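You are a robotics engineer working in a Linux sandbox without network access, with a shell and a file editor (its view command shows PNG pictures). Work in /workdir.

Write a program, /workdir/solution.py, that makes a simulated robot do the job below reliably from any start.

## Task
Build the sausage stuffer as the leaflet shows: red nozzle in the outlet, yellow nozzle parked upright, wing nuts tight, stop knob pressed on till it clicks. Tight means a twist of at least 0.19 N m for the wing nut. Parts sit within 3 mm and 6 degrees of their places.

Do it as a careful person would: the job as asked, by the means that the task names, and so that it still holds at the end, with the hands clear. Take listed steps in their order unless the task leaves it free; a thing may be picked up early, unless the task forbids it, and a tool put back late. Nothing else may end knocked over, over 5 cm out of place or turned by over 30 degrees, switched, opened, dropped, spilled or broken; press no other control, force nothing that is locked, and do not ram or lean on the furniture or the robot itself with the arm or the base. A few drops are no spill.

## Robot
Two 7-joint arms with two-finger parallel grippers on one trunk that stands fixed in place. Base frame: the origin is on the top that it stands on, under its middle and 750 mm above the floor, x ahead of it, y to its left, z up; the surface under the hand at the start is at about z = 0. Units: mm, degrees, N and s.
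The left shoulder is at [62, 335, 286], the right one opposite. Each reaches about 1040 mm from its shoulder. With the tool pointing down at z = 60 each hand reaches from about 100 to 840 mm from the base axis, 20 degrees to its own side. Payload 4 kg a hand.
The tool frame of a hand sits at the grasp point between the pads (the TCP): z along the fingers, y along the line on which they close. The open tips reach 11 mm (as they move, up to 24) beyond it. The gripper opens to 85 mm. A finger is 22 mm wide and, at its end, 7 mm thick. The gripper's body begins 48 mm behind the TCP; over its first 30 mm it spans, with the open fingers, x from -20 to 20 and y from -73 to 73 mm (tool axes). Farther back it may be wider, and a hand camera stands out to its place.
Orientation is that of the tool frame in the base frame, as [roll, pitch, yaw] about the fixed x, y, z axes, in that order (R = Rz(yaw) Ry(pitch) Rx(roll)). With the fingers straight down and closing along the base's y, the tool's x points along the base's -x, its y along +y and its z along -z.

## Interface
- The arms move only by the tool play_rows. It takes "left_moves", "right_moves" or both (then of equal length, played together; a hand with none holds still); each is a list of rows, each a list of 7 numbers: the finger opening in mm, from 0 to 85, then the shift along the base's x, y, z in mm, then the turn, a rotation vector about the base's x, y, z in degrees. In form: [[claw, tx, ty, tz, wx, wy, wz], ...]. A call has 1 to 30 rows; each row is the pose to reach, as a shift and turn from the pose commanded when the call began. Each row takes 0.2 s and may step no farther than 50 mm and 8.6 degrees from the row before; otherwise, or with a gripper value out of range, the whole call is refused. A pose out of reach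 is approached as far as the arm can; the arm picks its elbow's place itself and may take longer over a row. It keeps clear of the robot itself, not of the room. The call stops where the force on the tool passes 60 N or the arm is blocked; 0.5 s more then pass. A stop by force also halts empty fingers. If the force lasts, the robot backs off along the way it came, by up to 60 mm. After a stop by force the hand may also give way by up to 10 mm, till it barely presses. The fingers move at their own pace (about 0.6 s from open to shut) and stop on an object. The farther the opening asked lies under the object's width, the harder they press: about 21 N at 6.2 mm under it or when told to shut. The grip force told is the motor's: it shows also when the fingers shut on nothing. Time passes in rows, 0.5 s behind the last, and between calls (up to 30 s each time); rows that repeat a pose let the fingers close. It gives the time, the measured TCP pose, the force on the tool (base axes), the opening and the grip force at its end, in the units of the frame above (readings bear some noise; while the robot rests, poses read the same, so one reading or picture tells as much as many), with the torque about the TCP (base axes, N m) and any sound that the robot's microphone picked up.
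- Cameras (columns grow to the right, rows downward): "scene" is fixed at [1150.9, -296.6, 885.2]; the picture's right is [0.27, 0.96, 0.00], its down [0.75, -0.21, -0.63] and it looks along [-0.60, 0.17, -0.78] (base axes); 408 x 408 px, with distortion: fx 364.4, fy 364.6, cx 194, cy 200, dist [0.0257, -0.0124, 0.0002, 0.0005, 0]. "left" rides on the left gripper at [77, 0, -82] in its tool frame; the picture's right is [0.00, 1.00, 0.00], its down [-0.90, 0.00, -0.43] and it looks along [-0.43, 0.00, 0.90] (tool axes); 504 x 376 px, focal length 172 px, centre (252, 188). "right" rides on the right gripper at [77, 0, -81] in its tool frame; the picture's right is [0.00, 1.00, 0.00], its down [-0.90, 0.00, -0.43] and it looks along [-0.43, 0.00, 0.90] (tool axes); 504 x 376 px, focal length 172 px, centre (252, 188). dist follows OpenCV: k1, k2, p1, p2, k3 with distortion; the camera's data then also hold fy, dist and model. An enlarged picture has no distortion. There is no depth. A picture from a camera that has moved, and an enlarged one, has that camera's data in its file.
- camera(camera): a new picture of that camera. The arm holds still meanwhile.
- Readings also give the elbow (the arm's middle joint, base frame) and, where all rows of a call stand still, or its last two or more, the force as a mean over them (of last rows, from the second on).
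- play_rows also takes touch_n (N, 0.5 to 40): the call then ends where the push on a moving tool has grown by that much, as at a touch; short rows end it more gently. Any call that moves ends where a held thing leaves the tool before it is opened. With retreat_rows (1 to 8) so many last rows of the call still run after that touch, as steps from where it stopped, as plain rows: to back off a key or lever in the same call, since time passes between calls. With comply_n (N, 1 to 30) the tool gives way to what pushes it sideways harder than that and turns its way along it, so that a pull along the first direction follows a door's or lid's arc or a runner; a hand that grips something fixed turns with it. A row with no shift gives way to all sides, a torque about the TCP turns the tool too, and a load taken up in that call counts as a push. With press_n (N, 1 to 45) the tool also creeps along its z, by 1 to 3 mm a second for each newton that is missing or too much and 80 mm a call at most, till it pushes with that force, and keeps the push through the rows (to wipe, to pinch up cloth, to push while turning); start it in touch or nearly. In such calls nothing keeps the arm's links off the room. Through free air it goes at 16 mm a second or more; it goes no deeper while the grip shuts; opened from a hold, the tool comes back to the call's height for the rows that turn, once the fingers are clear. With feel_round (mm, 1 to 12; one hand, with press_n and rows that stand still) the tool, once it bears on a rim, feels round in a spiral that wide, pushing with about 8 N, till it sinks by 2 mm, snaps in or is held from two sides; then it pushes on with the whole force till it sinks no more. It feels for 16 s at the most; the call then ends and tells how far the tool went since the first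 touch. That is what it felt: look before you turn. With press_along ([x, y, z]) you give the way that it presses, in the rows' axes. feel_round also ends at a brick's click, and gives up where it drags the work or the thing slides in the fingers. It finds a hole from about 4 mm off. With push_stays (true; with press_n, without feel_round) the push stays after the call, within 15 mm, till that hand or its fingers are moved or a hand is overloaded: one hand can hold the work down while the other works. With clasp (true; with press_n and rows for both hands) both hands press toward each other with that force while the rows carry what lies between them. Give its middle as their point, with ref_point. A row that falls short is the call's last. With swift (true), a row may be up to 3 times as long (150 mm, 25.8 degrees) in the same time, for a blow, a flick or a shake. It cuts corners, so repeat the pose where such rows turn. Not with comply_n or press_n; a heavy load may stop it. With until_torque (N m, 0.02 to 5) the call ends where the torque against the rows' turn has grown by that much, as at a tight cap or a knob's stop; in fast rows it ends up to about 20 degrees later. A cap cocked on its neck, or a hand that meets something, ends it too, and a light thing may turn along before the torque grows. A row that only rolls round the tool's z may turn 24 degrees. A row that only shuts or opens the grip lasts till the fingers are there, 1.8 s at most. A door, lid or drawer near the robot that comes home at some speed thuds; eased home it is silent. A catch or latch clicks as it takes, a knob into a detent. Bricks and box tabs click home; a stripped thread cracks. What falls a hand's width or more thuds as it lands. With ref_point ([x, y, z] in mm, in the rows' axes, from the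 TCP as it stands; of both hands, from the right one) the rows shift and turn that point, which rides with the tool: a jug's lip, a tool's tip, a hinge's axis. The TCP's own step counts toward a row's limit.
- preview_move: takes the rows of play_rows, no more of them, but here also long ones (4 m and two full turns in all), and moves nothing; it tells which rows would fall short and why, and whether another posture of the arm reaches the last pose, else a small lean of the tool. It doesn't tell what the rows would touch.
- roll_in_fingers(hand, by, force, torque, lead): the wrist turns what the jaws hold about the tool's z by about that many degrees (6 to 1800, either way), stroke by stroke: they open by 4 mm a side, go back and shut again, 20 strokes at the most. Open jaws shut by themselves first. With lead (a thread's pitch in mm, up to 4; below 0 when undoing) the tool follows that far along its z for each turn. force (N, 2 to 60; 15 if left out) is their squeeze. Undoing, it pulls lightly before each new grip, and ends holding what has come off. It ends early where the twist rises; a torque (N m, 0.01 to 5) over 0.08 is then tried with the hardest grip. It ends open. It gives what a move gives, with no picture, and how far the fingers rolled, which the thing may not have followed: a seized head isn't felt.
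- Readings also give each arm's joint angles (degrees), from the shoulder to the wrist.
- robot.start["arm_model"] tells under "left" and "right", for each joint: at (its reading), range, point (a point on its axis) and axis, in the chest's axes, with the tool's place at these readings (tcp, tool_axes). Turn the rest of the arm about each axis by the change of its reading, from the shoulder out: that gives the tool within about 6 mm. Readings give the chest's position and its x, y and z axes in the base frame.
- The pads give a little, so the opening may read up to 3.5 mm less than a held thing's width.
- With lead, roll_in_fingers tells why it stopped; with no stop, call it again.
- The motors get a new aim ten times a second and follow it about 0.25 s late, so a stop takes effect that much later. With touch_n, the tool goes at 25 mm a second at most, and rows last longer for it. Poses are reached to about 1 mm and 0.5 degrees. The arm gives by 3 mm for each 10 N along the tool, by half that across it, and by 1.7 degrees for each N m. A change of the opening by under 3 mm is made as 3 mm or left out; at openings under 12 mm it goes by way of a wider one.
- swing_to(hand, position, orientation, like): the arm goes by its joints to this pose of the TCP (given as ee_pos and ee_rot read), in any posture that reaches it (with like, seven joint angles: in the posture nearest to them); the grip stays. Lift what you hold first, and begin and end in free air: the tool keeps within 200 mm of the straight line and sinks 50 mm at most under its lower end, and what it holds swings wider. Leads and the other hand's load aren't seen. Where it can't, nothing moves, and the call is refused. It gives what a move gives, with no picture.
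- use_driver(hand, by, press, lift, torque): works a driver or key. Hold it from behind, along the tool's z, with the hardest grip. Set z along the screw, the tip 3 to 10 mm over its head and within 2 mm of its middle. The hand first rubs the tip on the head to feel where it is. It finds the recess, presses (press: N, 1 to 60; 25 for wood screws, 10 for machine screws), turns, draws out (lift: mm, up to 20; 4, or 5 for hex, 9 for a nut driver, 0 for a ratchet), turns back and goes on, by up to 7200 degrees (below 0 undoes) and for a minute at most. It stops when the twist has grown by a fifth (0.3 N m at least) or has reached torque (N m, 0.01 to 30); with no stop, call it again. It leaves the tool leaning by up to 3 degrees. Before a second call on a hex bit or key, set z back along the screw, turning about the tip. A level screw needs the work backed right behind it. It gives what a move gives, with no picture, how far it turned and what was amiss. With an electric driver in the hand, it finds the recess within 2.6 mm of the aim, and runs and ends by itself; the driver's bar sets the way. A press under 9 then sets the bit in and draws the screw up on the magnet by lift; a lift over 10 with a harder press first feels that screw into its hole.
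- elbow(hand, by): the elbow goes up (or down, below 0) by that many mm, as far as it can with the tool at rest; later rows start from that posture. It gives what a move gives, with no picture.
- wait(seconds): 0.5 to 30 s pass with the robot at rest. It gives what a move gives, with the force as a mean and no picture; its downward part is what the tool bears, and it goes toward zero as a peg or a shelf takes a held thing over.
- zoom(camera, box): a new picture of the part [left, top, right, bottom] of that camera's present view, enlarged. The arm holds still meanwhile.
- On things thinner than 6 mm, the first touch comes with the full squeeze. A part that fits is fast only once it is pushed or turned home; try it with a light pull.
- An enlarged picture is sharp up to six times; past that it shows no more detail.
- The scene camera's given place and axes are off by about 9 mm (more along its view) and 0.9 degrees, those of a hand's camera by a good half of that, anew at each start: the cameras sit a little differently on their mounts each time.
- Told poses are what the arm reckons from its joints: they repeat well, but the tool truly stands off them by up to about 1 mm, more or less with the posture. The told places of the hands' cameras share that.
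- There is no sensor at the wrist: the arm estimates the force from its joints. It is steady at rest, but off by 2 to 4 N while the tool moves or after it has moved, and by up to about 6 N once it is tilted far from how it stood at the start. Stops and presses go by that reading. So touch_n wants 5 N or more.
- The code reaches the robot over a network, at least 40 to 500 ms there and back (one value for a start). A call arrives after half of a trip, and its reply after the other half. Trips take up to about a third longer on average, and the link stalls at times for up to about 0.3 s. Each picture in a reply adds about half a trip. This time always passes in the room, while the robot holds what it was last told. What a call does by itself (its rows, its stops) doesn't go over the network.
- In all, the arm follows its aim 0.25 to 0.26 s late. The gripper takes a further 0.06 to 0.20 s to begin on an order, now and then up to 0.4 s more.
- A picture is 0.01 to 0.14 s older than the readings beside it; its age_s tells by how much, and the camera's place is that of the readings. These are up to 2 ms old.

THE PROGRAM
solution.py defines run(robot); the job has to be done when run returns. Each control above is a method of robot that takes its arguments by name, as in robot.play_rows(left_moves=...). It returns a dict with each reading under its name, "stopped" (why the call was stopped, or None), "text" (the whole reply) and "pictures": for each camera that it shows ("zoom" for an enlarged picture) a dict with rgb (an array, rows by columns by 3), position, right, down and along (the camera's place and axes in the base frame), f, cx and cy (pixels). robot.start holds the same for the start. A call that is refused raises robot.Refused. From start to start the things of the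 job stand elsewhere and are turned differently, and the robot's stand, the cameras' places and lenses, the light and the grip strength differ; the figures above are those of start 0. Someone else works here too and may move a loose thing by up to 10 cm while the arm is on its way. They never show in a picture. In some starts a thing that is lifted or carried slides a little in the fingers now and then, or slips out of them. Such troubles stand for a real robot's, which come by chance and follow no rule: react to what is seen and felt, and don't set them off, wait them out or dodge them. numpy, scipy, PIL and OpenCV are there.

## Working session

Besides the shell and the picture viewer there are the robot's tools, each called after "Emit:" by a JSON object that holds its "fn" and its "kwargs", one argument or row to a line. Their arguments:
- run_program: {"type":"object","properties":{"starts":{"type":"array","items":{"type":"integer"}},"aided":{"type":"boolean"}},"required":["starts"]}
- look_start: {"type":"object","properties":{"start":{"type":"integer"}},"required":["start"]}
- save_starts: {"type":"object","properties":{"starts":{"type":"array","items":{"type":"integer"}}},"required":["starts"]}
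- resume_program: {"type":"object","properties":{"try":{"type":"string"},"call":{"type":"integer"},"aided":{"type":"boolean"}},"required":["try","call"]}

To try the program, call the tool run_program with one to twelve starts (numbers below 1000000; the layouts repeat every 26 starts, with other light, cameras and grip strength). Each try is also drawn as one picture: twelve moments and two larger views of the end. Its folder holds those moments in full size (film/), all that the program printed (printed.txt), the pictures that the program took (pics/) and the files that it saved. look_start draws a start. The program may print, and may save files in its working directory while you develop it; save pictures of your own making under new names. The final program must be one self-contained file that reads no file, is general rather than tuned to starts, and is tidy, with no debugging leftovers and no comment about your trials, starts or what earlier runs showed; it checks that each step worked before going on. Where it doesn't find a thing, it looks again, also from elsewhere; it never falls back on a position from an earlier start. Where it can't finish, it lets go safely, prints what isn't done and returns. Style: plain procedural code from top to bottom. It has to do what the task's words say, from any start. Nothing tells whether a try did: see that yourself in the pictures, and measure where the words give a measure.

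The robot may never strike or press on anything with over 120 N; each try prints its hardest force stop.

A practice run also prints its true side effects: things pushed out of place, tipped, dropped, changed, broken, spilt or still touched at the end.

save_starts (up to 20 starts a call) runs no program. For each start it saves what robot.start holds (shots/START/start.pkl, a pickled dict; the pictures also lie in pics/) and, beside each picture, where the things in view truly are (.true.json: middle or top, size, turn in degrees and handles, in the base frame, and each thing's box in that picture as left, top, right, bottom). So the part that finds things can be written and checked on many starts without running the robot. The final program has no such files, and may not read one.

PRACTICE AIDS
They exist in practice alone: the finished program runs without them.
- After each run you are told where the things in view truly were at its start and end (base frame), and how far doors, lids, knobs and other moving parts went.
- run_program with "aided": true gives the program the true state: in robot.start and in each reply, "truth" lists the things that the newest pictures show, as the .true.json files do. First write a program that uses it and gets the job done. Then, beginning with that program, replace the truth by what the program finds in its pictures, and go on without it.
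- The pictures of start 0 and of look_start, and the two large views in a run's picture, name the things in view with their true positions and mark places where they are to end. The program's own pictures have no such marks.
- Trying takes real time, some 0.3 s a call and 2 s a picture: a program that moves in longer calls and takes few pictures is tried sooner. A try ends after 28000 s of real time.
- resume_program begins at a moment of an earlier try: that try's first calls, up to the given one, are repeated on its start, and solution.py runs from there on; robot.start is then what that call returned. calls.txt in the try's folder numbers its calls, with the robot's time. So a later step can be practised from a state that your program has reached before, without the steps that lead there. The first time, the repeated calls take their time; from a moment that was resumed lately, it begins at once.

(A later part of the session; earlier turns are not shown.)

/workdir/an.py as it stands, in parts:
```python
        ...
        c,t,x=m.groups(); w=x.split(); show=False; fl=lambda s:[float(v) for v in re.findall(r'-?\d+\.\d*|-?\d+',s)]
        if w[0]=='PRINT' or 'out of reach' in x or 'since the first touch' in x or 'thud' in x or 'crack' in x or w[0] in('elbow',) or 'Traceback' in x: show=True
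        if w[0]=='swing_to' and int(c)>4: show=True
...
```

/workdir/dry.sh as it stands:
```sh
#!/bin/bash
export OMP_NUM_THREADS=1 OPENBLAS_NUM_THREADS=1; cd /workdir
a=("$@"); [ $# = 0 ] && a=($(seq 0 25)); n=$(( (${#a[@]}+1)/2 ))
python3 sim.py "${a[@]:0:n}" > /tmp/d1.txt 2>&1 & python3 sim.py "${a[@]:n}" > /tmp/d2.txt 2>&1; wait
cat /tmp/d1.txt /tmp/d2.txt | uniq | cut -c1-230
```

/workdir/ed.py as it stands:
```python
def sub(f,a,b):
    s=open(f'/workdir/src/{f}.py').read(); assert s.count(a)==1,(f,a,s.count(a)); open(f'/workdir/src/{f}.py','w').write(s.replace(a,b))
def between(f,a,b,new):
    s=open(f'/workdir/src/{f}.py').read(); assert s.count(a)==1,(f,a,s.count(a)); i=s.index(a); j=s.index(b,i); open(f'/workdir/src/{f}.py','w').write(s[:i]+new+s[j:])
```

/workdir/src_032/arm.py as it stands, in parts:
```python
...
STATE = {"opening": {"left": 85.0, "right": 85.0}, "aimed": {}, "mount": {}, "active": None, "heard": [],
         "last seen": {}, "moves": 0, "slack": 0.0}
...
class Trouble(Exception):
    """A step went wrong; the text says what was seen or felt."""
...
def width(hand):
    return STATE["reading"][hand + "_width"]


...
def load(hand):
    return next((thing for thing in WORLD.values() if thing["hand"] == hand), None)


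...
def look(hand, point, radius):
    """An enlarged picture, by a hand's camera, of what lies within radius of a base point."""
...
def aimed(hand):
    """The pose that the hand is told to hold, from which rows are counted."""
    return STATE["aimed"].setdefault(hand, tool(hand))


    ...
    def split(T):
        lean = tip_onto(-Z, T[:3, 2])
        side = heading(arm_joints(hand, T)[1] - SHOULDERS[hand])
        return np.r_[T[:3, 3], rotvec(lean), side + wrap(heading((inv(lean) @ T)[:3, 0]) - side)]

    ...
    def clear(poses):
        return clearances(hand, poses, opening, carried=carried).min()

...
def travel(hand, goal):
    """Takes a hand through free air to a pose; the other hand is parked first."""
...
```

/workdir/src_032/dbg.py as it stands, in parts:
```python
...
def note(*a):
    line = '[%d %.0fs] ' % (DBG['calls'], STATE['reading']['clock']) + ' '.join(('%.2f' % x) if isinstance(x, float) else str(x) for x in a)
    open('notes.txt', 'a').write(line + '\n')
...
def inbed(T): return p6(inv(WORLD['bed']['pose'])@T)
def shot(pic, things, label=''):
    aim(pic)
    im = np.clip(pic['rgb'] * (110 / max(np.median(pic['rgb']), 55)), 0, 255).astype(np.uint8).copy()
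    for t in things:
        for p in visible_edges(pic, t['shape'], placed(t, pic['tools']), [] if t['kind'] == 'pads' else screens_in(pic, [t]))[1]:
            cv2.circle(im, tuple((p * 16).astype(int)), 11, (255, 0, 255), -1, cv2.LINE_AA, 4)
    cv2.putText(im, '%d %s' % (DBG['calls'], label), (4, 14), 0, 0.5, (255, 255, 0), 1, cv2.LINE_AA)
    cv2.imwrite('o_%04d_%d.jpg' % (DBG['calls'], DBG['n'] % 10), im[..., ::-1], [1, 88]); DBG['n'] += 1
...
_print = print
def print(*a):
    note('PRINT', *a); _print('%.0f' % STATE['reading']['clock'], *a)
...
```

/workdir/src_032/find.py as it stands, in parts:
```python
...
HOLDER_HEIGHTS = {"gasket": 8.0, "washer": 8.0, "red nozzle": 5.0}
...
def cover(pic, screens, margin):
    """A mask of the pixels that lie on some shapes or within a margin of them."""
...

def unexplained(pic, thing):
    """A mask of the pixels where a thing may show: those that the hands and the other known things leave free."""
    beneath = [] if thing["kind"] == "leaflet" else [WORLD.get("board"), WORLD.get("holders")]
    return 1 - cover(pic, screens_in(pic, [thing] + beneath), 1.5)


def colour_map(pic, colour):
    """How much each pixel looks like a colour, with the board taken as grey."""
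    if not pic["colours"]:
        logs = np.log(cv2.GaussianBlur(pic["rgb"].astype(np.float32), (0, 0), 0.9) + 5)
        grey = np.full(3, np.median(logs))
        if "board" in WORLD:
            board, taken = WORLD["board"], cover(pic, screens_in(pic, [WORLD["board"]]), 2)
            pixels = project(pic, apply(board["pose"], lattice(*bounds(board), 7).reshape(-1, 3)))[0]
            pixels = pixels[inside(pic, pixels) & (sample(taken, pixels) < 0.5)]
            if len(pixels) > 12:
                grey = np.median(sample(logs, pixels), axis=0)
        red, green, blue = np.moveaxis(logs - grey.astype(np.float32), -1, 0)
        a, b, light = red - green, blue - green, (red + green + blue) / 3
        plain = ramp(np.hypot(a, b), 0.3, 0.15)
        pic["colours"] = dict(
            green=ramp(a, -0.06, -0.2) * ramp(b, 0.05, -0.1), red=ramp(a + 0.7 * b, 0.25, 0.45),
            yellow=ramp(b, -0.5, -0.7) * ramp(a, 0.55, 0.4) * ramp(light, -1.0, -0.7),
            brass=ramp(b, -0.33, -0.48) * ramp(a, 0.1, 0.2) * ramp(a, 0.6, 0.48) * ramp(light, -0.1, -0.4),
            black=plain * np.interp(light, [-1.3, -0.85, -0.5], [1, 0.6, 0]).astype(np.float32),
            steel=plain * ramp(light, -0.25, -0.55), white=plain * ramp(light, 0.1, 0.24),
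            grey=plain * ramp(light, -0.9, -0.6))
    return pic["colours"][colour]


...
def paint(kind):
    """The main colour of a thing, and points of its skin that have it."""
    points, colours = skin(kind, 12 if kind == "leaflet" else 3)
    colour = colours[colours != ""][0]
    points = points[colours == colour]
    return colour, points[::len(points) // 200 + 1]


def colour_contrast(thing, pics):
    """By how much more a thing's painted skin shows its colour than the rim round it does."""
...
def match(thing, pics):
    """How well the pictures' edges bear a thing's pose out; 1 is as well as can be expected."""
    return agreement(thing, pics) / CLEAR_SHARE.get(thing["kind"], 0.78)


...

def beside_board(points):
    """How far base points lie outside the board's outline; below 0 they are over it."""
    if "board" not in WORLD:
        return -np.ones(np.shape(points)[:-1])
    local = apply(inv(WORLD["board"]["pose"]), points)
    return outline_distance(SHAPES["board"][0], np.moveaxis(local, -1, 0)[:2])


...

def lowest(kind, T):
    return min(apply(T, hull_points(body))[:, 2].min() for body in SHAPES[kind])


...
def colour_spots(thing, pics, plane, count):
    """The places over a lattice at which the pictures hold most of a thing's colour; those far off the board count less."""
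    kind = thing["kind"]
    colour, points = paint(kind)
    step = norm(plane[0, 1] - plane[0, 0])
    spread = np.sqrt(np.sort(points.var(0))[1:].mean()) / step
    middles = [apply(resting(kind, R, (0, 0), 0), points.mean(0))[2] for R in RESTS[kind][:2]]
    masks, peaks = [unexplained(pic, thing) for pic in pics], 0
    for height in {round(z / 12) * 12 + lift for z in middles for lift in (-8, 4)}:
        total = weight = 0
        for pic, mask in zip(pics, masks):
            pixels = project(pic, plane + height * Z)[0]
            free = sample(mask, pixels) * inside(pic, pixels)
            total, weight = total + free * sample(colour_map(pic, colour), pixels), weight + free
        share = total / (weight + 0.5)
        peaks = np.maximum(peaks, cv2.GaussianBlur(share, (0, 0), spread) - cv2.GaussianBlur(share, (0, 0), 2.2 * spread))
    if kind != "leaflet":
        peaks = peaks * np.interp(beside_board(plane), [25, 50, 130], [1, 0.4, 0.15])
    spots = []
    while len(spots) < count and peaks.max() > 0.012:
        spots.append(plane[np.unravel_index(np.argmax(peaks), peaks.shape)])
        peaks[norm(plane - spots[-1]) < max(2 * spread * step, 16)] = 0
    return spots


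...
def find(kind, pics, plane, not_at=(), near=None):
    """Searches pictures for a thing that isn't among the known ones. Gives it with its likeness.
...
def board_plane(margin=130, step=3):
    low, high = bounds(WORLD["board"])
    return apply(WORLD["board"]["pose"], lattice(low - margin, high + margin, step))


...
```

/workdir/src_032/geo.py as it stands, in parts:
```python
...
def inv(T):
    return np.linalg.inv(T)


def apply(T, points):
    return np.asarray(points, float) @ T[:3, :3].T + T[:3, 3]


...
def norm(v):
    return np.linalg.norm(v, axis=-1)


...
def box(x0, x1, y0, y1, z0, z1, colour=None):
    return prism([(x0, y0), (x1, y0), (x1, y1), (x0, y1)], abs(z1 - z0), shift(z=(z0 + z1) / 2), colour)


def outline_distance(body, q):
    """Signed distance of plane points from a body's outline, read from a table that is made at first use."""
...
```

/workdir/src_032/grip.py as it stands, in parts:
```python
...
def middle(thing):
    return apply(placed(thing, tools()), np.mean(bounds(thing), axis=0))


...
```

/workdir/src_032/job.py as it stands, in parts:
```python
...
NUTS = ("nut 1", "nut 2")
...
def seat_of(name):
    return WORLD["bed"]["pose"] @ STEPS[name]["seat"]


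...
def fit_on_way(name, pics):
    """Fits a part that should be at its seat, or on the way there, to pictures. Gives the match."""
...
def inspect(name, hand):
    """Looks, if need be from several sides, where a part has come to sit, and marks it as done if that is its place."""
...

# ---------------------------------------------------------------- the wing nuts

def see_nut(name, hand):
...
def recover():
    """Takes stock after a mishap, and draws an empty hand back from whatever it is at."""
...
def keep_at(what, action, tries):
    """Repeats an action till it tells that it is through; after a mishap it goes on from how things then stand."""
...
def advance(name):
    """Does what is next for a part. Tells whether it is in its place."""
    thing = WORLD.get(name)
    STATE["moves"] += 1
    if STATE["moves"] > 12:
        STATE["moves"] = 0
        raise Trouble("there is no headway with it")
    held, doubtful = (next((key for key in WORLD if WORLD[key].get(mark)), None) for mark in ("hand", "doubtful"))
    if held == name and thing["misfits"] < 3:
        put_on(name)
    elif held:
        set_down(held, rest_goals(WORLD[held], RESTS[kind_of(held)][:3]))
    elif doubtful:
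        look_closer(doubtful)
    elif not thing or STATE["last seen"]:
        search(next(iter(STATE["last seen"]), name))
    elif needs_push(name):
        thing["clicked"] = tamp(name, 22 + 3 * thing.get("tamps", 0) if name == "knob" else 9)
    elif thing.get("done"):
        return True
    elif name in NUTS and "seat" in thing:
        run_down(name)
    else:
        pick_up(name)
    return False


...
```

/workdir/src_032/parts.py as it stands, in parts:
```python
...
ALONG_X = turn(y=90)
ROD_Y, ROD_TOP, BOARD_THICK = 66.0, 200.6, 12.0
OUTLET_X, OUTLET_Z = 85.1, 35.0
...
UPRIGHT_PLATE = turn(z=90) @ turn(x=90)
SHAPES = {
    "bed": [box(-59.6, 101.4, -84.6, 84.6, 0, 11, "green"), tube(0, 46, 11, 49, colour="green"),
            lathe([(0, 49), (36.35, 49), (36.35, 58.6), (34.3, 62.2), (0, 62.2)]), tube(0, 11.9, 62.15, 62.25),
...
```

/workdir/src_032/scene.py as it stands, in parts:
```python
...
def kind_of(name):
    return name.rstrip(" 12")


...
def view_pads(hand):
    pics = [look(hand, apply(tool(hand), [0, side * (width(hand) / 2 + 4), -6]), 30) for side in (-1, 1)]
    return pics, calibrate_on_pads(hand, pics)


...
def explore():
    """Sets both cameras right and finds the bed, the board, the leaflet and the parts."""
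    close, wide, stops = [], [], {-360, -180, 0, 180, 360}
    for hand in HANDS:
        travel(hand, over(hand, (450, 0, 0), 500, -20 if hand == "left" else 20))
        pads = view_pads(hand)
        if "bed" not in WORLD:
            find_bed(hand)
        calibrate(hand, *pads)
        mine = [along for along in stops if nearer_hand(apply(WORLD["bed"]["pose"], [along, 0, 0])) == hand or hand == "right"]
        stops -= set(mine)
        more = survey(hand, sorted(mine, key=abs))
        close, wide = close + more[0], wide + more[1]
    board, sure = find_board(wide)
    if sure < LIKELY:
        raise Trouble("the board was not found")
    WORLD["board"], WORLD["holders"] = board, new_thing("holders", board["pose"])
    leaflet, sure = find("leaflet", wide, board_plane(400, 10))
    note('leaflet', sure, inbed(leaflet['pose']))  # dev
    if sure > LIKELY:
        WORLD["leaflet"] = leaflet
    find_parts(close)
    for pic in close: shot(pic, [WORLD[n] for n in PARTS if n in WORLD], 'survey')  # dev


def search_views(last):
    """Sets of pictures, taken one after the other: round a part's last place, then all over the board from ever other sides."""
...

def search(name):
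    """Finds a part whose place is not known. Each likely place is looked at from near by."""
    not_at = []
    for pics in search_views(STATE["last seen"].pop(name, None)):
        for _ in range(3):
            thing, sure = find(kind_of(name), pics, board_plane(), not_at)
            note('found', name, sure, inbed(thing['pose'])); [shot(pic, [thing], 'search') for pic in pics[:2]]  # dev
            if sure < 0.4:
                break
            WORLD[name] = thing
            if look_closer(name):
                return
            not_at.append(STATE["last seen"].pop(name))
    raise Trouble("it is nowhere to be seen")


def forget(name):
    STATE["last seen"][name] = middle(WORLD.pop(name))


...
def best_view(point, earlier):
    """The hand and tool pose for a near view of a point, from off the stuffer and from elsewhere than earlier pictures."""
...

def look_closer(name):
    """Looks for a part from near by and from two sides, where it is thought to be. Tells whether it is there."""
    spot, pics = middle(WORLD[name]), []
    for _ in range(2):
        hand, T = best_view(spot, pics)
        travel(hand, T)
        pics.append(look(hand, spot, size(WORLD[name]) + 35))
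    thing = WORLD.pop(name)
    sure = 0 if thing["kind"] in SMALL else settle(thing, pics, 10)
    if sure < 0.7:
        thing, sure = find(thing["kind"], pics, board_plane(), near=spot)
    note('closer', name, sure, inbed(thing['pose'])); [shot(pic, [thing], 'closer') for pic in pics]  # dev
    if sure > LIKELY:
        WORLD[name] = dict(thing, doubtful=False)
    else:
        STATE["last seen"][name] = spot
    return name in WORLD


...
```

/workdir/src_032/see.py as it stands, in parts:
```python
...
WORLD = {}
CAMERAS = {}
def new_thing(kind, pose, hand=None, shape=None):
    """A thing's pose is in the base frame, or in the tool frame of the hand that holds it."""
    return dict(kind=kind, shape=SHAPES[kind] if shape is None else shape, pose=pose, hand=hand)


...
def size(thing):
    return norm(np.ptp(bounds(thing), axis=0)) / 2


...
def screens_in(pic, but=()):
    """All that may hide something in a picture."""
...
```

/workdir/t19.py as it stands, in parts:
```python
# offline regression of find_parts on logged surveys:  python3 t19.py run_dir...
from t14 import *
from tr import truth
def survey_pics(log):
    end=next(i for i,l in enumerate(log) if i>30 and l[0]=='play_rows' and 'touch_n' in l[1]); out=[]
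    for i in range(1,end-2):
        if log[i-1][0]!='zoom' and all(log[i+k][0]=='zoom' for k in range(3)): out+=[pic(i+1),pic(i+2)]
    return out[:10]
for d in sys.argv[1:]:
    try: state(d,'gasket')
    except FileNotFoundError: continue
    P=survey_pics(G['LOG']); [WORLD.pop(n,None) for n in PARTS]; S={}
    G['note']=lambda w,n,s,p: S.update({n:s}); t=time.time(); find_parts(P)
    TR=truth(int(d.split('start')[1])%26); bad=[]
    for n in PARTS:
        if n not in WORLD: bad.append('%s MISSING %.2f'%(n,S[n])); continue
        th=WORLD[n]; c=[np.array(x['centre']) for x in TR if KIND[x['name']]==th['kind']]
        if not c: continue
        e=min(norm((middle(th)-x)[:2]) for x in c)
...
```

```bash
cd /workdir && python3 - <<'EOF'
from ed import *
between('find','def unexplained(pic, thing):','def colour_map','''def unexplained(pic, thing):
    """A mask of the pixels where a thing may show: those that the hands and the other known things leave free."""
    beneath = [] if thing["kind"] == "leaflet" else [WORLD.get("board"), WORLD.get("holders")]
    screens = screens_in(pic, [thing] + beneath)
    if paint(thing["kind"])[0] != "green":
        screens = [([body for body in shape if body is not PLATE], T) for shape, T in screens]
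    return 1 - cover(pic, screens, 1.5)


''')
between('find','def beside_board(points):','def lowest(kind, T):','''def beside(name, points):
    """How far base points lie outside the outline of the board, or of the bed's plate; below 0 they are over it."""
    local = apply(inv(WORLD[name]["pose"]), points)
    return outline_distance(SHAPES[name][0], np.moveaxis(local, -1, 0)[:2])


def floor_under(point, overhang=0):
    """The height of the bed's plate, the board or the table at a point; a top counts up to overhang mm beside it."""
    if "board" not in WORLD:
        return BOARD_THICK
    steps = PLATE_THICK * (beside("bed", point) < overhang) - BOARD_THICK * (beside("board", point) > overhang)
    return WORLD["bed"]["pose"][2, 3] + steps


def floors_for(kind, point, on_holder=True):
    """The heights at which a thing near a point may lie: on one of the tops or on its holder."""
    floors = {floor_under(point, overhang) for overhang in (-12, 12)}
    return floors | {max(floors) + HOLDER_HEIGHTS.get(kind, 0) * on_holder}


''')
sub('find','''    if kind != "leaflet":
        peaks = peaks * np.interp(beside_board(plane), [25, 50, 130], [1, 0.4, 0.15])''','''    if kind not in ("bed", "leaflet"):
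        peaks = peaks * np.interp(beside("board", plane), [25, 50, 130], [1, 0.4, 0.15])''')
sub('parts','ROD_Y, ROD_TOP, BOARD_THICK = 66.0, 200.6, 12.0','ROD_Y, ROD_TOP, BOARD_THICK, PLATE_THICK = 66.0, 200.6, 12.0, 11.0')
sub('parts','''SHAPES = {
    "bed": [box(-59.6, 101.4, -84.6, 84.6, 0, 11, "green"), tube''','''PLATE = box(-59.6, 101.4, -84.6, 84.6, 0, PLATE_THICK, "green")
SHAPES = {
    "bed": [PLATE, tube''')
between('scene','def search(name):','def forget(name):','''def search(name, pics, not_at):
    """Searches pictures for a part and looks at each likely place from near by. Tells whether it was found."""
    for _ in range(3):
        thing, sure = find(kind_of(name), pics, board_plane(), not_at)
        note('found', name, sure, inbed(thing['pose'])); [shot(pic, [thing], 'search') for pic in pics[:2]]  # dev
        if sure < 0.4:
            break
        WORLD[name] = thing
        if look_closer(name):
            return True
        not_at.append(STATE["last seen"].pop(name))
    return False


''')
between('scene','def look_closer(name):','    thing = WORLD.pop(name)','''def near_views(thing):
    """Pictures of a thing's place from near by and from two sides."""
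    pics = []
    for _ in range(2):
        hand, T = best_view(middle(thing), pics)
        travel(hand, T)
        pics.append(look(hand, middle(thing), size(thing) + 35))
    return pics


def look_closer(name):
    """Looks for a part from near by, where it is thought to be. Tells whether it is there."""
    spot, pics = middle(WORLD[name]), near_views(WORLD[name])
''')
sub('scene','''    close, wide, stops = [], [], {-360, -180, 0, 180, 360}
''','''    close, wide, stops = [], [], {-360, -180, 0, 180, 360}
    WORLD.clear()
''')
sub('scene','''        pads = view_pads(hand)
''','''        CAMERAS[hand]["pose"] = np.eye(4)
        pads = view_pads(hand)
''')
sub('job','''# ---------------------------------------------------------------- the wing nuts
''','''def fell_into_place(name):
    """Looks whether a part that was lost near its place has dropped into it."""
    thing = WORLD[name] = new_thing(kind_of(name), seat_of(name))
    try:
        pics = near_views(thing)
        there = fit_on_way(name, pics) > 0.7 and colour_contrast(thing, pics) > 0.1
        note('in place?', name, match(thing, pics), colour_contrast(thing, pics), inbed(thing['pose'])); [shot(pic, [thing], 'place') for pic in pics]  # dev
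    finally:
        del WORLD[name]
    if there:
        WORLD[name] = thing
        inspect(name, STATE["active"])
    return there


def look_for(name):
    """Finds a part whose place is not known."""
    last, not_at = STATE["last seen"].pop(name, None), []
    near_place = last is not None and name not in NUTS and norm((last - seat_of(name)[:3, 3])[:2]) < 110
    for k, pics in enumerate(search_views(last)):
        if search(name, pics, not_at) or (k == 0 and near_place and fell_into_place(name)):
            return
    raise Trouble("it is nowhere to be seen")


# ---------------------------------------------------------------- the wing nuts
''')
sub('job','''        search(next(iter(STATE["last seen"]), name))''','''        look_for(next(iter(STATE["last seen"]), name))''')
EOF
grep -n "beside_board\|search(" src/*.py sim.py t13.py
cat > src/inj.py <<'EOF'


# ---- development only: the fingers are opened once in mid-carry, to try the recovery
INJ = dict(plan=None, gone={})
CHANCE = {'gasket': 0.2, 'barrel': 0.5, 'piston': 0.2, 'head': 0.4, 'washer 1': 0.9, 'washer 2': 0.0, 'nut 1': 0.5, 'nut 2': 0.0, 'knob': 0.9, 'crank': 0.6,
          'red nozzle': 0.9, 'fork': 0.9, 'yellow nozzle': 0.9}
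SKIP = ('washer 2', 'nut 2')
_play = play
def play(hand, poses, opening=None, **options):
    if INJ['plan'] is None:
        rng = np.random.default_rng(int(np.asarray(STATE['robot'].start['pictures']['left']['rgb']).sum()) if 'pictures' in STATE['robot'].start else 1)
        INJ['plan'] = {n: rng.uniform(25, 330) for n, p in CHANCE.items() if rng.random() < p}; note('PLAN', {n: round(v) for n, v in INJ['plan'].items()})
    thing = load(hand); name = next((n for n in WORLD if WORLD[n] is thing), None)
    if name in INJ['plan'] and not options and opening is None:
        p = np.array([aimed(hand)[:3, 3]] + [T[:3, 3] for T in poses]); run_ = INJ['gone'].get(name, 0) + np.cumsum(norm(np.diff(p, axis=0)))
        INJ['gone'][name] = run_[-1]
        if run_[-1] > INJ['plan'][name]:
            k = int(np.argmax(run_ > INJ['plan'].pop(name))); poses = (list(poses) + [poses[-1]] * 7)[:k + 7]
            opening = [0] * k + [min(width(hand) + 12, 85)] * 2 + [0] * 5
            note('DROP', name, 'at', inbed(poses[k] @ thing['pose'])[:3])
            if width(hand) > 40: poses, opening = poses + [poses[-1]] * 3, opening + [0] * 3
    return _play(hand, poses, opening, **options)
def run_down(name): WORLD[name]['done'] = True
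def tighten(): return True
_mount2 = mount
def mount(name):
    if name in SKIP: return
    try: _mount2(name)
    except (Trouble, RuntimeError) as e:
        note('PRINT FAILED', name, e); STATE['last seen'].clear(); _print('FAILED', name, e)
        if name in ('gasket', 'barrel', 'piston', 'head'): raise
        recover(); keep_at('clear', clear_hands, 2)
_forget = forget
def forget(name):
    _forget(name)
_look_for = look_for
def look_for(name):
    try: _look_for(name)
    finally: note('TRUTH', name, [(t['name'], np.round(apply(inv(WORLD['bed']['pose']), t['centre'])).tolist(), t.get('size')) for t in DBG.get('truth', []) if name.split()[0] in t['name'].replace('wide', 'red').replace('thin', 'yellow')])
EOF
python3 - <<'EOF'
s=open('/workdir/an.py').read()
s=s.replace("if w[0]=='PRINT' or","if w[0] in ('PRINT','DROP','TRUTH','closer','in') or")
open('/workdir/an.py','w').write(s)
EOF
python3 build.py "geo parts see find arm grip scene job dbg inj"; timeout 500 ./dry.sh 2 16 | tail; OMP_NUM_THREADS=1 timeout 400 python3 t19.py 033_start285 033_start277 032_start202; python3 -c "
import json;print(json.load(open('/workdir/shots/0/pics/000_left.true.json'))['things'][0])"
```

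```text
src/job.py:405:        if search(name, pics, not_at) or (k == 0 and near_place and fell_into_place(name)):
src/scene.py:127:def search(name, pics, not_at):
sim.py:64:    def nosearch(name): raise SystemExit('search for '+name)
t13.py:14:        if min(distance(o['shape'],apply(inv(o['pose']),P)).min() for o in WORLD.values() if o is not th and o['kind']!='board')>10 and beside_board(P).max()<0: break
t13.py:16:    def nosearch(name): raise SystemExit('search')
2 clock 769 calls 237 cpu 62 gaR:4.0/0 baR:1.4/0 piR:0.3/0 heR:0.8/0 waR:2.8/0 waR:2.6/0 nuL:4.4/0 nuL:2.7/0 nuL:18.2/0 closer12 nuR:2.9/0 knL:12.6/0 closer30 knL:1.2/0 crL:9.1/14 reR:1.8/0 foR:2.2/14 yeR:1.0/0
16 clock 717 calls 220 cpu 28 gaR:4.5/0 baR:1.4/0 piR:0.7/0 heR:0.9/0 waR:2.8/0 waR:2.6/0 nuL:3.6/0 nuL:13.7/0 nuL:2.7/0 knR:3.0/14 crR:8.8/14 reR:1.5/0 foR:2.2/14 yeR:1.2/0
033_start285 10 45s cr0.89 kn0.87 | 
033_start277 10 93s he0.89 ba0.77 re0.86 nu0.90 | 
032_start202 10 25s cr0.89 kn0.89 | 
{'name': 'barrel gasket', 'centre': [755.0, -365.0, 23.0], 'size': [86.0, 86.0, 6.0], 'yaw': 135.0, 'tilt': 0, 'foot_top_z': [20.0, 26.0], 'box': [105, 251, 131, 270]}
```

Emit:
{"fn": "run_program", "kwargs": {
  "starts": [312,315,318,321,324,327,331,334],
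  "aided": true
}}

```text
start 312: the program ran to its end; ended at 1331 s after 547 calls; force stops 0; side effects: none; picture: runs/034_start312/film.png
truly, at the start (base frame, mm): barrel gasket middle [755.0, -365.0, 23.0], turned 135.0 degrees; stuffer barrel middle [608.0, -308.0, 72.0], turned 51.0 degrees; stuffer piston middle [827.0, -258.0, 104.0], turned -54.0 degrees; gear head middle [201.0, 127.0, 38.0], turned -64.0 degrees; thick washer middle [668.0, -102.0, 22.0], turned 135.0 degrees; thick washer middle [629.0, -63.0, 22.0], turned 135.0 degrees; stuffer crank middle [732.0, -208.0, 25.0], turned 135.0 degrees; wide nozzle middle [338.0, 207.0, 34.0], turned 169.0 degrees; thin nozzle middle [383.0, 125.0, 70.0], turned 131.0 degrees; nozzle fork middle [503.0, 63.0, 47.0], turned 135.0 degrees; wing nut middle [524.0, 41.0, 23.0], turned 111.0 degrees; wing nut middle [560.0, 105.0, 11.0], turned 77.0 degrees; stop knob middle [530.0, -28.0, 26.0], turned -12.0 degrees; sausage stuffer leaflet middle [431.0, -487.0, 133.0], turned 133.0 degrees; stuffer bed middle [445.0, -119.0, 113.0], turned 135.0 degrees; stuffer board middle [484.0, -95.0, 16.0], turned 135.0 degrees
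truly, at the end (base frame, mm): barrel gasket middle [460.0, -135.0, 65.0], turned -132.0 degrees; stuffer barrel middle [460.0, -134.0, 128.0], turned 75.0 degrees; stuffer piston middle [459.0, -134.0, 167.0], turned -35.0 degrees; gear head middle [473.0, -148.0, 208.0], turned 135.0 degrees; thick washer middle [412.0, -181.0, 200.0], turned 35.0 degrees; thick washer middle [629.0, -63.0, 22.0], turned 135.0 degrees; stuffer crank middle [529.0, -203.0, 180.0], turned 135.0 degrees; wide nozzle middle [377.0, -51.0, 46.0], turned 130.0 degrees; thin nozzle middle [452.0, -41.0, 84.0], turned -144.0 degrees; nozzle fork middle [394.0, -69.0, 61.0], turned 135.0 degrees; wing nut middle [413.0, -181.0, 219.0], turned -157.0 degrees; wing nut middle [560.0, 105.0, 11.0], turned 77.0 degrees; stop knob middle [459.0, -134.0, 261.0], turned 12.0 degrees; sausage stuffer leaflet middle [431.0, -487.0, 133.0], turned 133.0 degrees
153 barrel: it slipped out of the fingers
411 washer 1: it slipped out of the fingers
487 nut 1: it slipped out of the fingers
609 knob: it slipped out of the fingers
758 red nozzle: it slipped out of the fingers
850 fork: it slipped out of the fingers
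935 fork: it slipped out of the fingers
968 fork: no grip on the fork is free
1088 fork: it is not where it was seen
1183 fork: it is not where it was seen
1185 fork: there is no headway with it
end 1331

start 315: the program ran to its end; ended at 1386 s after 489 calls; force stops 0; side effects: ww stuffer knob on the floor; ww stuffer key on the floor; picture: runs/034_start315/film.png
truly, at the start (base frame, mm): barrel gasket middle [755.0, -224.0, 23.0], turned 135.0 degrees; stuffer barrel middle [590.0, -116.0, 72.0], turned -167.0 degrees; stuffer piston middle [635.0, -260.0, 104.0], turned -167.0 degrees; gear head middle [241.0, 158.0, 38.0], turned 84.0 degrees; thick washer middle [668.0, 39.0, 22.0], turned 135.0 degrees; thick washer middle [629.0, 78.0, 22.0], turned 135.0 degrees; stuffer crank middle [732.0, -66.0, 25.0], turned 135.0 degrees; wide nozzle middle [338.0, 348.0, 34.0], turned 169.0 degrees; thin nozzle middle [503.0, 147.0, 70.0], turned 86.0 degrees; nozzle fork middle [503.0, 204.0, 47.0], turned 135.0 degrees; wing nut middle [667.0, -172.0, 23.0], turned -1.0 degrees; wing nut middle [344.0, 247.0, 23.0], turned -62.0 degrees; stop knob middle [824.0, -130.0, 26.0], turned -128.0 degrees; stuffer bed middle [445.0, 22.0, 113.0], turned 135.0 degrees; stuffer board middle [484.0, 46.0, 16.0], turned 135.0 degrees; sausage stuffer leaflet middle [446.0, -333.0, 133.0], turned 138.0 degrees
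truly, at the end (base frame, mm): barrel gasket middle [459.0, 6.0, 65.0], turned -135.0 degrees; stuffer barrel middle [460.0, 7.0, 128.0], turned -139.0 degrees; stuffer piston middle [459.0, 7.0, 167.0], turned -129.0 degrees; gear head middle [473.0, -6.0, 208.0], turned 135.0 degrees; thick washer middle [412.0, -39.0, 200.0], turned -170.0 degrees; thick washer middle [629.0, 78.0, 22.0], turned 135.0 degrees; stuffer crank middle [529.0, -62.0, 180.0], turned 135.0 degrees; wide nozzle middle [376.0, 90.0, 46.0], turned -135.0 degrees; thin nozzle middle [451.0, 100.0, 84.0], turned -178.0 degrees; nozzle fork middle [188.0, 759.0, -748.0], turned 49.0 degrees; wing nut middle [667.0, -172.0, 23.0], turned -1.0 degrees; wing nut middle [413.0, -39.0, 219.0], turned -142.0 degrees; sausage stuffer leaflet middle [446.0, -333.0, 133.0], turned 138.0 degrees
316 washer 1: it slipped out of the fingers
404 nut 1: it slipped out of the fingers
506 knob: it slipped out of the fingers
FAILED knob dev: long search
694 crank: it slipped out of the fingers
828 red nozzle: it slipped out of the fingers
937 fork: it slipped out of the fingers
FAILED fork dev: long search
1279 yellow nozzle: it slipped out of the fingers
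end 1386

start 318: the program ran to its end; ended at 974 s after 412 calls; force stops 0; side effects: none; picture: runs/034_start318/film.png
truly, at the start (base frame, mm): barrel gasket middle [754.0, -295.0, 23.0], turned 135.0 degrees; stuffer barrel middle [578.0, -246.0, 72.0], turned -173.0 degrees; stuffer piston middle [670.0, -358.0, 104.0], turned 50.0 degrees; gear head middle [194.0, 194.0, 38.0], turned 113.0 degrees; thick washer middle [668.0, -32.0, 22.0], turned 135.0 degrees; thick washer middle [629.0, 7.0, 22.0], turned 135.0 degrees; stuffer crank middle [732.0, -137.0, 25.0], turned 135.0 degrees; wide nozzle middle [338.0, 278.0, 34.0], turned 169.0 degrees; thin nozzle middle [598.0, 139.0, 58.0], turned 141.0 degrees; nozzle fork middle [503.0, 133.0, 47.0], turned 135.0 degrees; wing nut middle [548.0, -125.0, 23.0], turned 173.0 degrees; wing nut middle [721.0, -1.0, 11.0], turned 26.0 degrees; stop knob middle [570.0, -7.0, 26.0], turned -168.0 degrees; stuffer bed middle [445.0, -49.0, 113.0], turned 135.0 degrees; sausage stuffer leaflet middle [465.0, -407.0, 133.0], turned 138.0 degrees; stuffer board middle [484.0, -25.0, 16.0], turned 135.0 degrees
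truly, at the end (base frame, mm): barrel gasket middle [460.0, -64.0, 65.0], turned 125.0 degrees; stuffer barrel middle [459.0, -64.0, 128.0], turned -139.0 degrees; stuffer piston middle [459.0, -64.0, 167.0], turned 73.0 degrees; gear head middle [473.0, -78.0, 208.0], turned 135.0 degrees; thick washer middle [412.0, -110.0, 200.0], turned 143.0 degrees; thick washer middle [629.0, 7.0, 22.0], turned 135.0 degrees; stuffer crank middle [529.0, -133.0, 180.0], turned 135.0 degrees; wide nozzle middle [376.0, 19.0, 46.0], turned -139.0 degrees; thin nozzle middle [451.0, 29.0, 84.0], turned -55.0 degrees; nozzle fork middle [394.0, 3.0, 61.0], turned 135.0 degrees; wing nut middle [413.0, -110.0, 219.0], turned -148.0 degrees; wing nut middle [721.0, -1.0, 11.0], turned 26.0 degrees; stop knob middle [459.0, -64.0, 261.0], turned -155.0 degrees; sausage stuffer leaflet middle [465.0, -407.0, 133.0], turned 138.0 degrees
200 piston: it slipped out of the fingers
293 head: it slipped out of the fingers
401 washer 1: it slipped out of the fingers
588 knob: it slipped out of the fingers
748 red nozzle: it slipped out of the fingers
886 yellow nozzle: it slipped out of the fingers
end 974

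start 321: the program ran to its end; ended at 489 s after 173 calls; force stops 0; side effects: none; picture: runs/034_start321/film.png
truly, at the start (base frame, mm): barrel gasket middle [755.0, -295.0, 23.0], turned 135.0 degrees; stuffer barrel middle [547.0, -167.0, 72.0], turned 117.0 degrees; stuffer piston middle [668.0, -227.0, 104.0], turned 145.0 degrees; gear head middle [204.0, 160.0, 38.0], turned -46.0 degrees; thick washer middle [668.0, -32.0, 22.0], turned 135.0 degrees; thick washer middle [629.0, 7.0, 22.0], turned 135.0 degrees; stuffer crank middle [732.0, -137.0, 25.0], turned 135.0 degrees; wide nozzle middle [338.0, 278.0, 34.0], turned 169.0 degrees; thin nozzle middle [260.0, 40.0, 70.0], turned 66.0 degrees; nozzle fork middle [503.0, 133.0, 47.0], turned 135.0 degrees; wing nut middle [363.0, 45.0, 23.0], turned 126.0 degrees; wing nut middle [394.0, 208.0, 23.0], turned 123.0 degrees; stop knob middle [805.0, -237.0, 26.0], turned 176.0 degrees; sausage stuffer leaflet middle [427.0, -398.0, 133.0], turned 134.0 degrees; stuffer bed middle [445.0, -49.0, 113.0], turned 135.0 degrees; stuffer board middle [484.0, -25.0, 16.0], turned 135.0 degrees
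truly, at the end (base frame, mm): barrel gasket middle [461.0, -64.0, 65.0], turned -110.0 degrees; stuffer barrel middle [460.0, -64.0, 128.0], turned 114.0 degrees; stuffer piston middle [460.0, -64.0, 167.0], turned 170.0 degrees; gear head middle [380.0, 67.0, 40.0], turned -67.0 degrees; thick washer middle [668.0, -32.0, 22.0], turned 135.0 degrees; thick washer middle [629.0, 7.0, 22.0], turned 135.0 degrees; stuffer crank middle [732.0, -137.0, 25.0], turned 135.0 degrees; wide nozzle middle [338.0, 278.0, 34.0], turned 169.0 degrees; thin nozzle middle [260.0, 40.0, 70.0], turned 66.0 degrees; nozzle fork middle [503.0, 133.0, 47.0], turned 135.0 degrees; wing nut middle [362.0, 6.0, 20.0], turned 77.0 degrees; wing nut middle [394.0, 208.0, 23.0], turned 123.0 degrees; stop knob middle [805.0, -237.0, 26.0], turned 176.0 degrees; sausage stuffer leaflet middle [427.0, -398.0, 133.0], turned 134.0 degrees
135 barrel: it slipped out of the fingers
240 head: it slipped out of the fingers
283 head: no grip on the head is free
321 head: no grip on the head is free
359 head: no grip on the head is free
397 head: no grip on the head is free
434 head: no grip on the head is free
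465 head: there is no headway with it
473 head: no grip on the head is free
FAILED head gave up on the head
484 Stopped: gave up on the head. Not done: head, washer 1, washer 2, nut 1, nut 2, tightening, knob, crank, red nozzle, fork, yellow nozzle.
end 489

start 324: the program ran to its end; ended at 1127 s after 512 calls; force stops 0; side effects: none; picture: runs/034_start324/film.png
truly, at the start (base frame, mm): barrel gasket middle [754.0, -224.0, 23.0], turned 135.0 degrees; stuffer barrel middle [645.0, -160.0, 72.0], turned -138.0 degrees; stuffer piston middle [661.0, -301.0, 104.0], turned 135.0 degrees; gear head middle [254.0, 183.0, 38.0], turned 103.0 degrees; thick washer middle [668.0, 39.0, 22.0], turned 135.0 degrees; thick washer middle [629.0, 78.0, 22.0], turned 135.0 degrees; stuffer crank middle [732.0, -67.0, 25.0], turned 135.0 degrees; wide nozzle middle [338.0, 348.0, 34.0], turned 169.0 degrees; thin nozzle middle [137.0, 300.0, 70.0], turned -127.0 degrees; nozzle fork middle [503.0, 204.0, 47.0], turned 135.0 degrees; wing nut middle [458.0, 327.0, 15.0], turned -37.0 degrees; wing nut middle [528.0, -70.0, 23.0], turned -93.0 degrees; stop knob middle [564.0, -116.0, 26.0], turned 179.0 degrees; sausage stuffer leaflet middle [470.0, -322.0, 133.0], turned 135.0 degrees; stuffer bed middle [445.0, 22.0, 113.0], turned 135.0 degrees; stuffer board middle [484.0, 46.0, 16.0], turned 135.0 degrees
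truly, at the end (base frame, mm): barrel gasket middle [460.0, 6.0, 65.0], turned -133.0 degrees; stuffer barrel middle [460.0, 7.0, 128.0], turned -114.0 degrees; stuffer piston middle [460.0, 7.0, 167.0], turned 176.0 degrees; gear head middle [474.0, -6.0, 208.0], turned 135.0 degrees; thick washer middle [412.0, -39.0, 200.0], turned 127.0 degrees; thick washer middle [629.0, 78.0, 22.0], turned 135.0 degrees; stuffer crank middle [530.0, -62.0, 180.0], turned 135.0 degrees; wide nozzle middle [377.0, 91.0, 46.0], turned 41.0 degrees; thin nozzle middle [452.0, 100.0, 84.0], turned -155.0 degrees; nozzle fork middle [393.0, 73.0, 61.0], turned -45.0 degrees; wing nut middle [458.0, 327.0, 15.0], turned -37.0 degrees; wing nut middle [413.0, -40.0, 219.0], turned -46.0 degrees; stop knob middle [460.0, 7.0, 261.0], turned -159.0 degrees; sausage stuffer leaflet middle [470.0, -322.0, 133.0], turned 135.0 degrees
264 head: it slipped out of the fingers
352 washer 1: it slipped out of the fingers
426 nut 1: it slipped out of the fingers
563 knob: it slipped out of the fingers
654 crank: it slipped out of the fingers
763 red nozzle: it slipped out of the fingers
916 yellow nozzle: it slipped out of the fingers
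end 1126

start 327: the program ran to its end; ended at 831 s after 376 calls; force stops 0; side effects: none; picture: runs/034_start327/film.png
truly, at the start (base frame, mm): barrel gasket middle [755.0, -224.0, 23.0], turned 135.0 degrees; stuffer barrel middle [568.0, -146.0, 72.0], turned 41.0 degrees; stuffer piston middle [702.0, -330.0, 104.0], turned 47.0 degrees; gear head middle [212.0, 189.0, 38.0], turned -101.0 degrees; thick washer middle [668.0, 39.0, 22.0], turned 135.0 degrees; thick washer middle [629.0, 78.0, 22.0], turned 135.0 degrees; stuffer crank middle [732.0, -66.0, 25.0], turned 135.0 degrees; wide nozzle middle [338.0, 348.0, 34.0], turned 169.0 degrees; thin nozzle middle [414.0, 217.0, 70.0], turned 112.0 degrees; nozzle fork middle [503.0, 204.0, 47.0], turned 135.0 degrees; wing nut middle [358.0, 118.0, 23.0], turned 170.0 degrees; wing nut middle [658.0, 141.0, 11.0], turned -85.0 degrees; stop knob middle [653.0, -172.0, 26.0], turned -31.0 degrees; sausage stuffer leaflet middle [428.0, -310.0, 133.0], turned 129.0 degrees; stuffer bed middle [445.0, 22.0, 113.0], turned 135.0 degrees; stuffer board middle [484.0, 46.0, 16.0], turned 135.0 degrees
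truly, at the end (base frame, mm): barrel gasket middle [459.0, 8.0, 65.0], turned 100.0 degrees; stuffer barrel middle [459.0, 7.0, 128.0], turned 64.0 degrees; stuffer piston middle [459.0, 7.0, 167.0], turned 92.0 degrees; gear head middle [473.0, -7.0, 208.0], turned 135.0 degrees; thick washer middle [413.0, -39.0, 200.0], turned -80.0 degrees; thick washer middle [629.0, 78.0, 22.0], turned 135.0 degrees; stuffer crank middle [529.0, -62.0, 180.0], turned 135.0 degrees; wide nozzle middle [377.0, 90.0, 46.0], turned -133.0 degrees; thin nozzle middle [451.0, 100.0, 84.0], turned -172.0 degrees; nozzle fork middle [393.0, 73.0, 61.0], turned -44.0 degrees; wing nut middle [413.0, -39.0, 219.0], turned 134.0 degrees; wing nut middle [658.0, 141.0, 11.0], turned -85.0 degrees; stop knob middle [459.0, 7.0, 261.0], turned -63.0 degrees; sausage stuffer leaflet middle [428.0, -310.0, 133.0], turned 129.0 degrees
173 barrel: it slipped out of the fingers
394 washer 1: it slipped out of the fingers
522 knob: it slipped out of the fingers
664 red nozzle: it slipped out of the fingers
end 831

start 331: the program ran to its end; ended at 287 s after 121 calls; force stops 0; side effects: ww stuffer barrel on the floor; picture: runs/034_start331/film.png
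truly, at the start (base frame, mm): barrel gasket middle [719.0, -259.0, 23.0], turned 135.0 degrees; stuffer barrel middle [798.0, -166.0, 72.0], turned -136.0 degrees; stuffer piston middle [626.0, -336.0, 104.0], turned 135.0 degrees; gear head middle [172.0, 186.0, 38.0], turned -47.0 degrees; thick washer middle [633.0, 4.0, 22.0], turned 135.0 degrees; thick washer middle [594.0, 43.0, 22.0], turned 135.0 degrees; stuffer crank middle [696.0, -102.0, 25.0], turned 135.0 degrees; wide nozzle middle [302.0, 313.0, 34.0], turned 169.0 degrees; thin nozzle middle [315.0, 200.0, 70.0], turned 45.0 degrees; nozzle fork middle [468.0, 169.0, 47.0], turned 135.0 degrees; wing nut middle [407.0, 340.0, 11.0], turned -121.0 degrees; wing nut middle [431.0, 289.0, 11.0], turned 90.0 degrees; stop knob middle [652.0, -193.0, 26.0], turned -101.0 degrees; sausage stuffer leaflet middle [402.0, -357.0, 133.0], turned 137.0 degrees; stuffer bed middle [409.0, -13.0, 113.0], turned 135.0 degrees; stuffer board middle [449.0, 11.0, 16.0], turned 135.0 degrees
truly, at the end (base frame, mm): barrel gasket middle [424.0, -28.0, 65.0], turned 92.0 degrees; stuffer barrel middle [492.0, 392.0, -710.0], turned 44.0 degrees; stuffer piston middle [626.0, -336.0, 104.0], turned 135.0 degrees; gear head middle [172.0, 186.0, 38.0], turned -47.0 degrees; thick washer middle [633.0, 4.0, 22.0], turned 135.0 degrees; thick washer middle [594.0, 43.0, 22.0], turned 135.0 degrees; stuffer crank middle [696.0, -102.0, 25.0], turned 135.0 degrees; wide nozzle middle [302.0, 313.0, 34.0], turned 169.0 degrees; thin nozzle middle [315.0, 200.0, 70.0], turned 45.0 degrees; nozzle fork middle [468.0, 169.0, 47.0], turned 135.0 degrees; wing nut middle [407.0, 340.0, 11.0], turned -121.0 degrees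; wing nut middle [431.0, 289.0, 11.0], turned 90.0 degrees; stop knob middle [650.0, -203.0, 26.0], turned -97.0 degrees; stuffer bed middle [409.0, -13.0, 113.0], turned 135.0 degrees; stuffer board middle [449.0, 11.0, 16.0], turned 135.0 degrees
134 gasket: it slipped out of the fingers
224 barrel: it slipped out of the fingers
FAILED barrel dev: long search
369, in look_for
    try: _look_for(name)
         ~~~~~~~~~^^^^^^
  File "solution.py", line 2071, in look_for
    for k, pics in enumerate(search_views(last)):
                   ~~~~~~~~~^^^^^^^^^^^^^^^^^^^^
  File "solution.py", line 1498, in search_views
    yield [pic for hand in HANDS for pic in survey(hand, shares[hand], twist)[0]]
                                            ~~~~~~^^^^^^^^^^^^^^^^^^^^^^^^^^^
  File "solution.py", line 2319, in survey
    if twist: raise RuntimeError('dev: long search')
              ^^^^^^^^^^^^^^^^^^^^^^^^^^^^^^^^^^^^^^
RuntimeError: dev: long search

end 285

start 334: the program ran to its end; ended at 1005 s after 427 calls; force stops 0; side effects: none; picture: runs/034_start334/film.png
truly, at the start (base frame, mm): barrel gasket middle [719.0, -330.0, 23.0], turned 135.0 degrees; stuffer barrel middle [535.0, -283.0, 72.0], turned -159.0 degrees; stuffer piston middle [795.0, -254.0, 104.0], turned -94.0 degrees; gear head middle [170.0, 133.0, 38.0], turned -64.0 degrees; thick washer middle [633.0, -67.0, 22.0], turned 135.0 degrees; thick washer middle [594.0, -28.0, 22.0], turned 135.0 degrees; stuffer crank middle [696.0, -172.0, 25.0], turned 135.0 degrees; wide nozzle middle [302.0, 242.0, 34.0], turned 169.0 degrees; thin nozzle middle [458.0, 157.0, 70.0], turned 135.0 degrees; nozzle fork middle [468.0, 98.0, 47.0], turned 135.0 degrees;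 wing nut middle [764.0, -113.0, 11.0], turned -137.0 degrees; wing nut middle [596.0, -223.0, 23.0], turned 22.0 degrees; stop knob middle [383.0, 88.0, 26.0], turned -6.0 degrees; sausage stuffer leaflet middle [406.0, -456.0, 133.0], turned 126.0 degrees; stuffer bed middle [409.0, -84.0, 113.0], turned 135.0 degrees; stuffer board middle [449.0, -60.0, 16.0], turned 135.0 degrees
truly, at the end (base frame, mm): barrel gasket middle [425.0, -99.0, 65.0], turned -136.0 degrees; stuffer barrel middle [424.0, -99.0, 128.0], turned -131.0 degrees; stuffer piston middle [424.0, -98.0, 167.0], turned -71.0 degrees; gear head middle [438.0, -113.0, 208.0], turned 135.0 degrees; thick washer middle [377.0, -145.0, 200.0], turned -159.0 degrees; thick washer middle [594.0, -28.0, 22.0], turned 135.0 degrees; stuffer crank middle [493.0, -168.0, 180.0], turned 135.0 degrees; wide nozzle middle [341.0, -16.0, 46.0], turned 44.0 degrees; thin nozzle middle [416.0, -6.0, 84.0], turned -128.0 degrees; nozzle fork middle [358.0, -33.0, 61.0], turned -45.0 degrees; wing nut middle [378.0, -145.0, 219.0], turned 30.0 degrees; wing nut middle [596.0, -223.0, 23.0], turned 22.0 degrees; stop knob middle [424.0, -98.0, 261.0], turned -16.0 degrees; sausage stuffer leaflet middle [406.0, -456.0, 133.0], turned 126.0 degrees
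160 barrel: it slipped out of the fingers
327 washer 1: it slipped out of the fingers
539 knob: it slipped out of the fingers
697 red nozzle: it slipped out of the fingers
800 fork: it slipped out of the fingers
922 yellow nozzle: it slipped out of the fingers
end 1004
```

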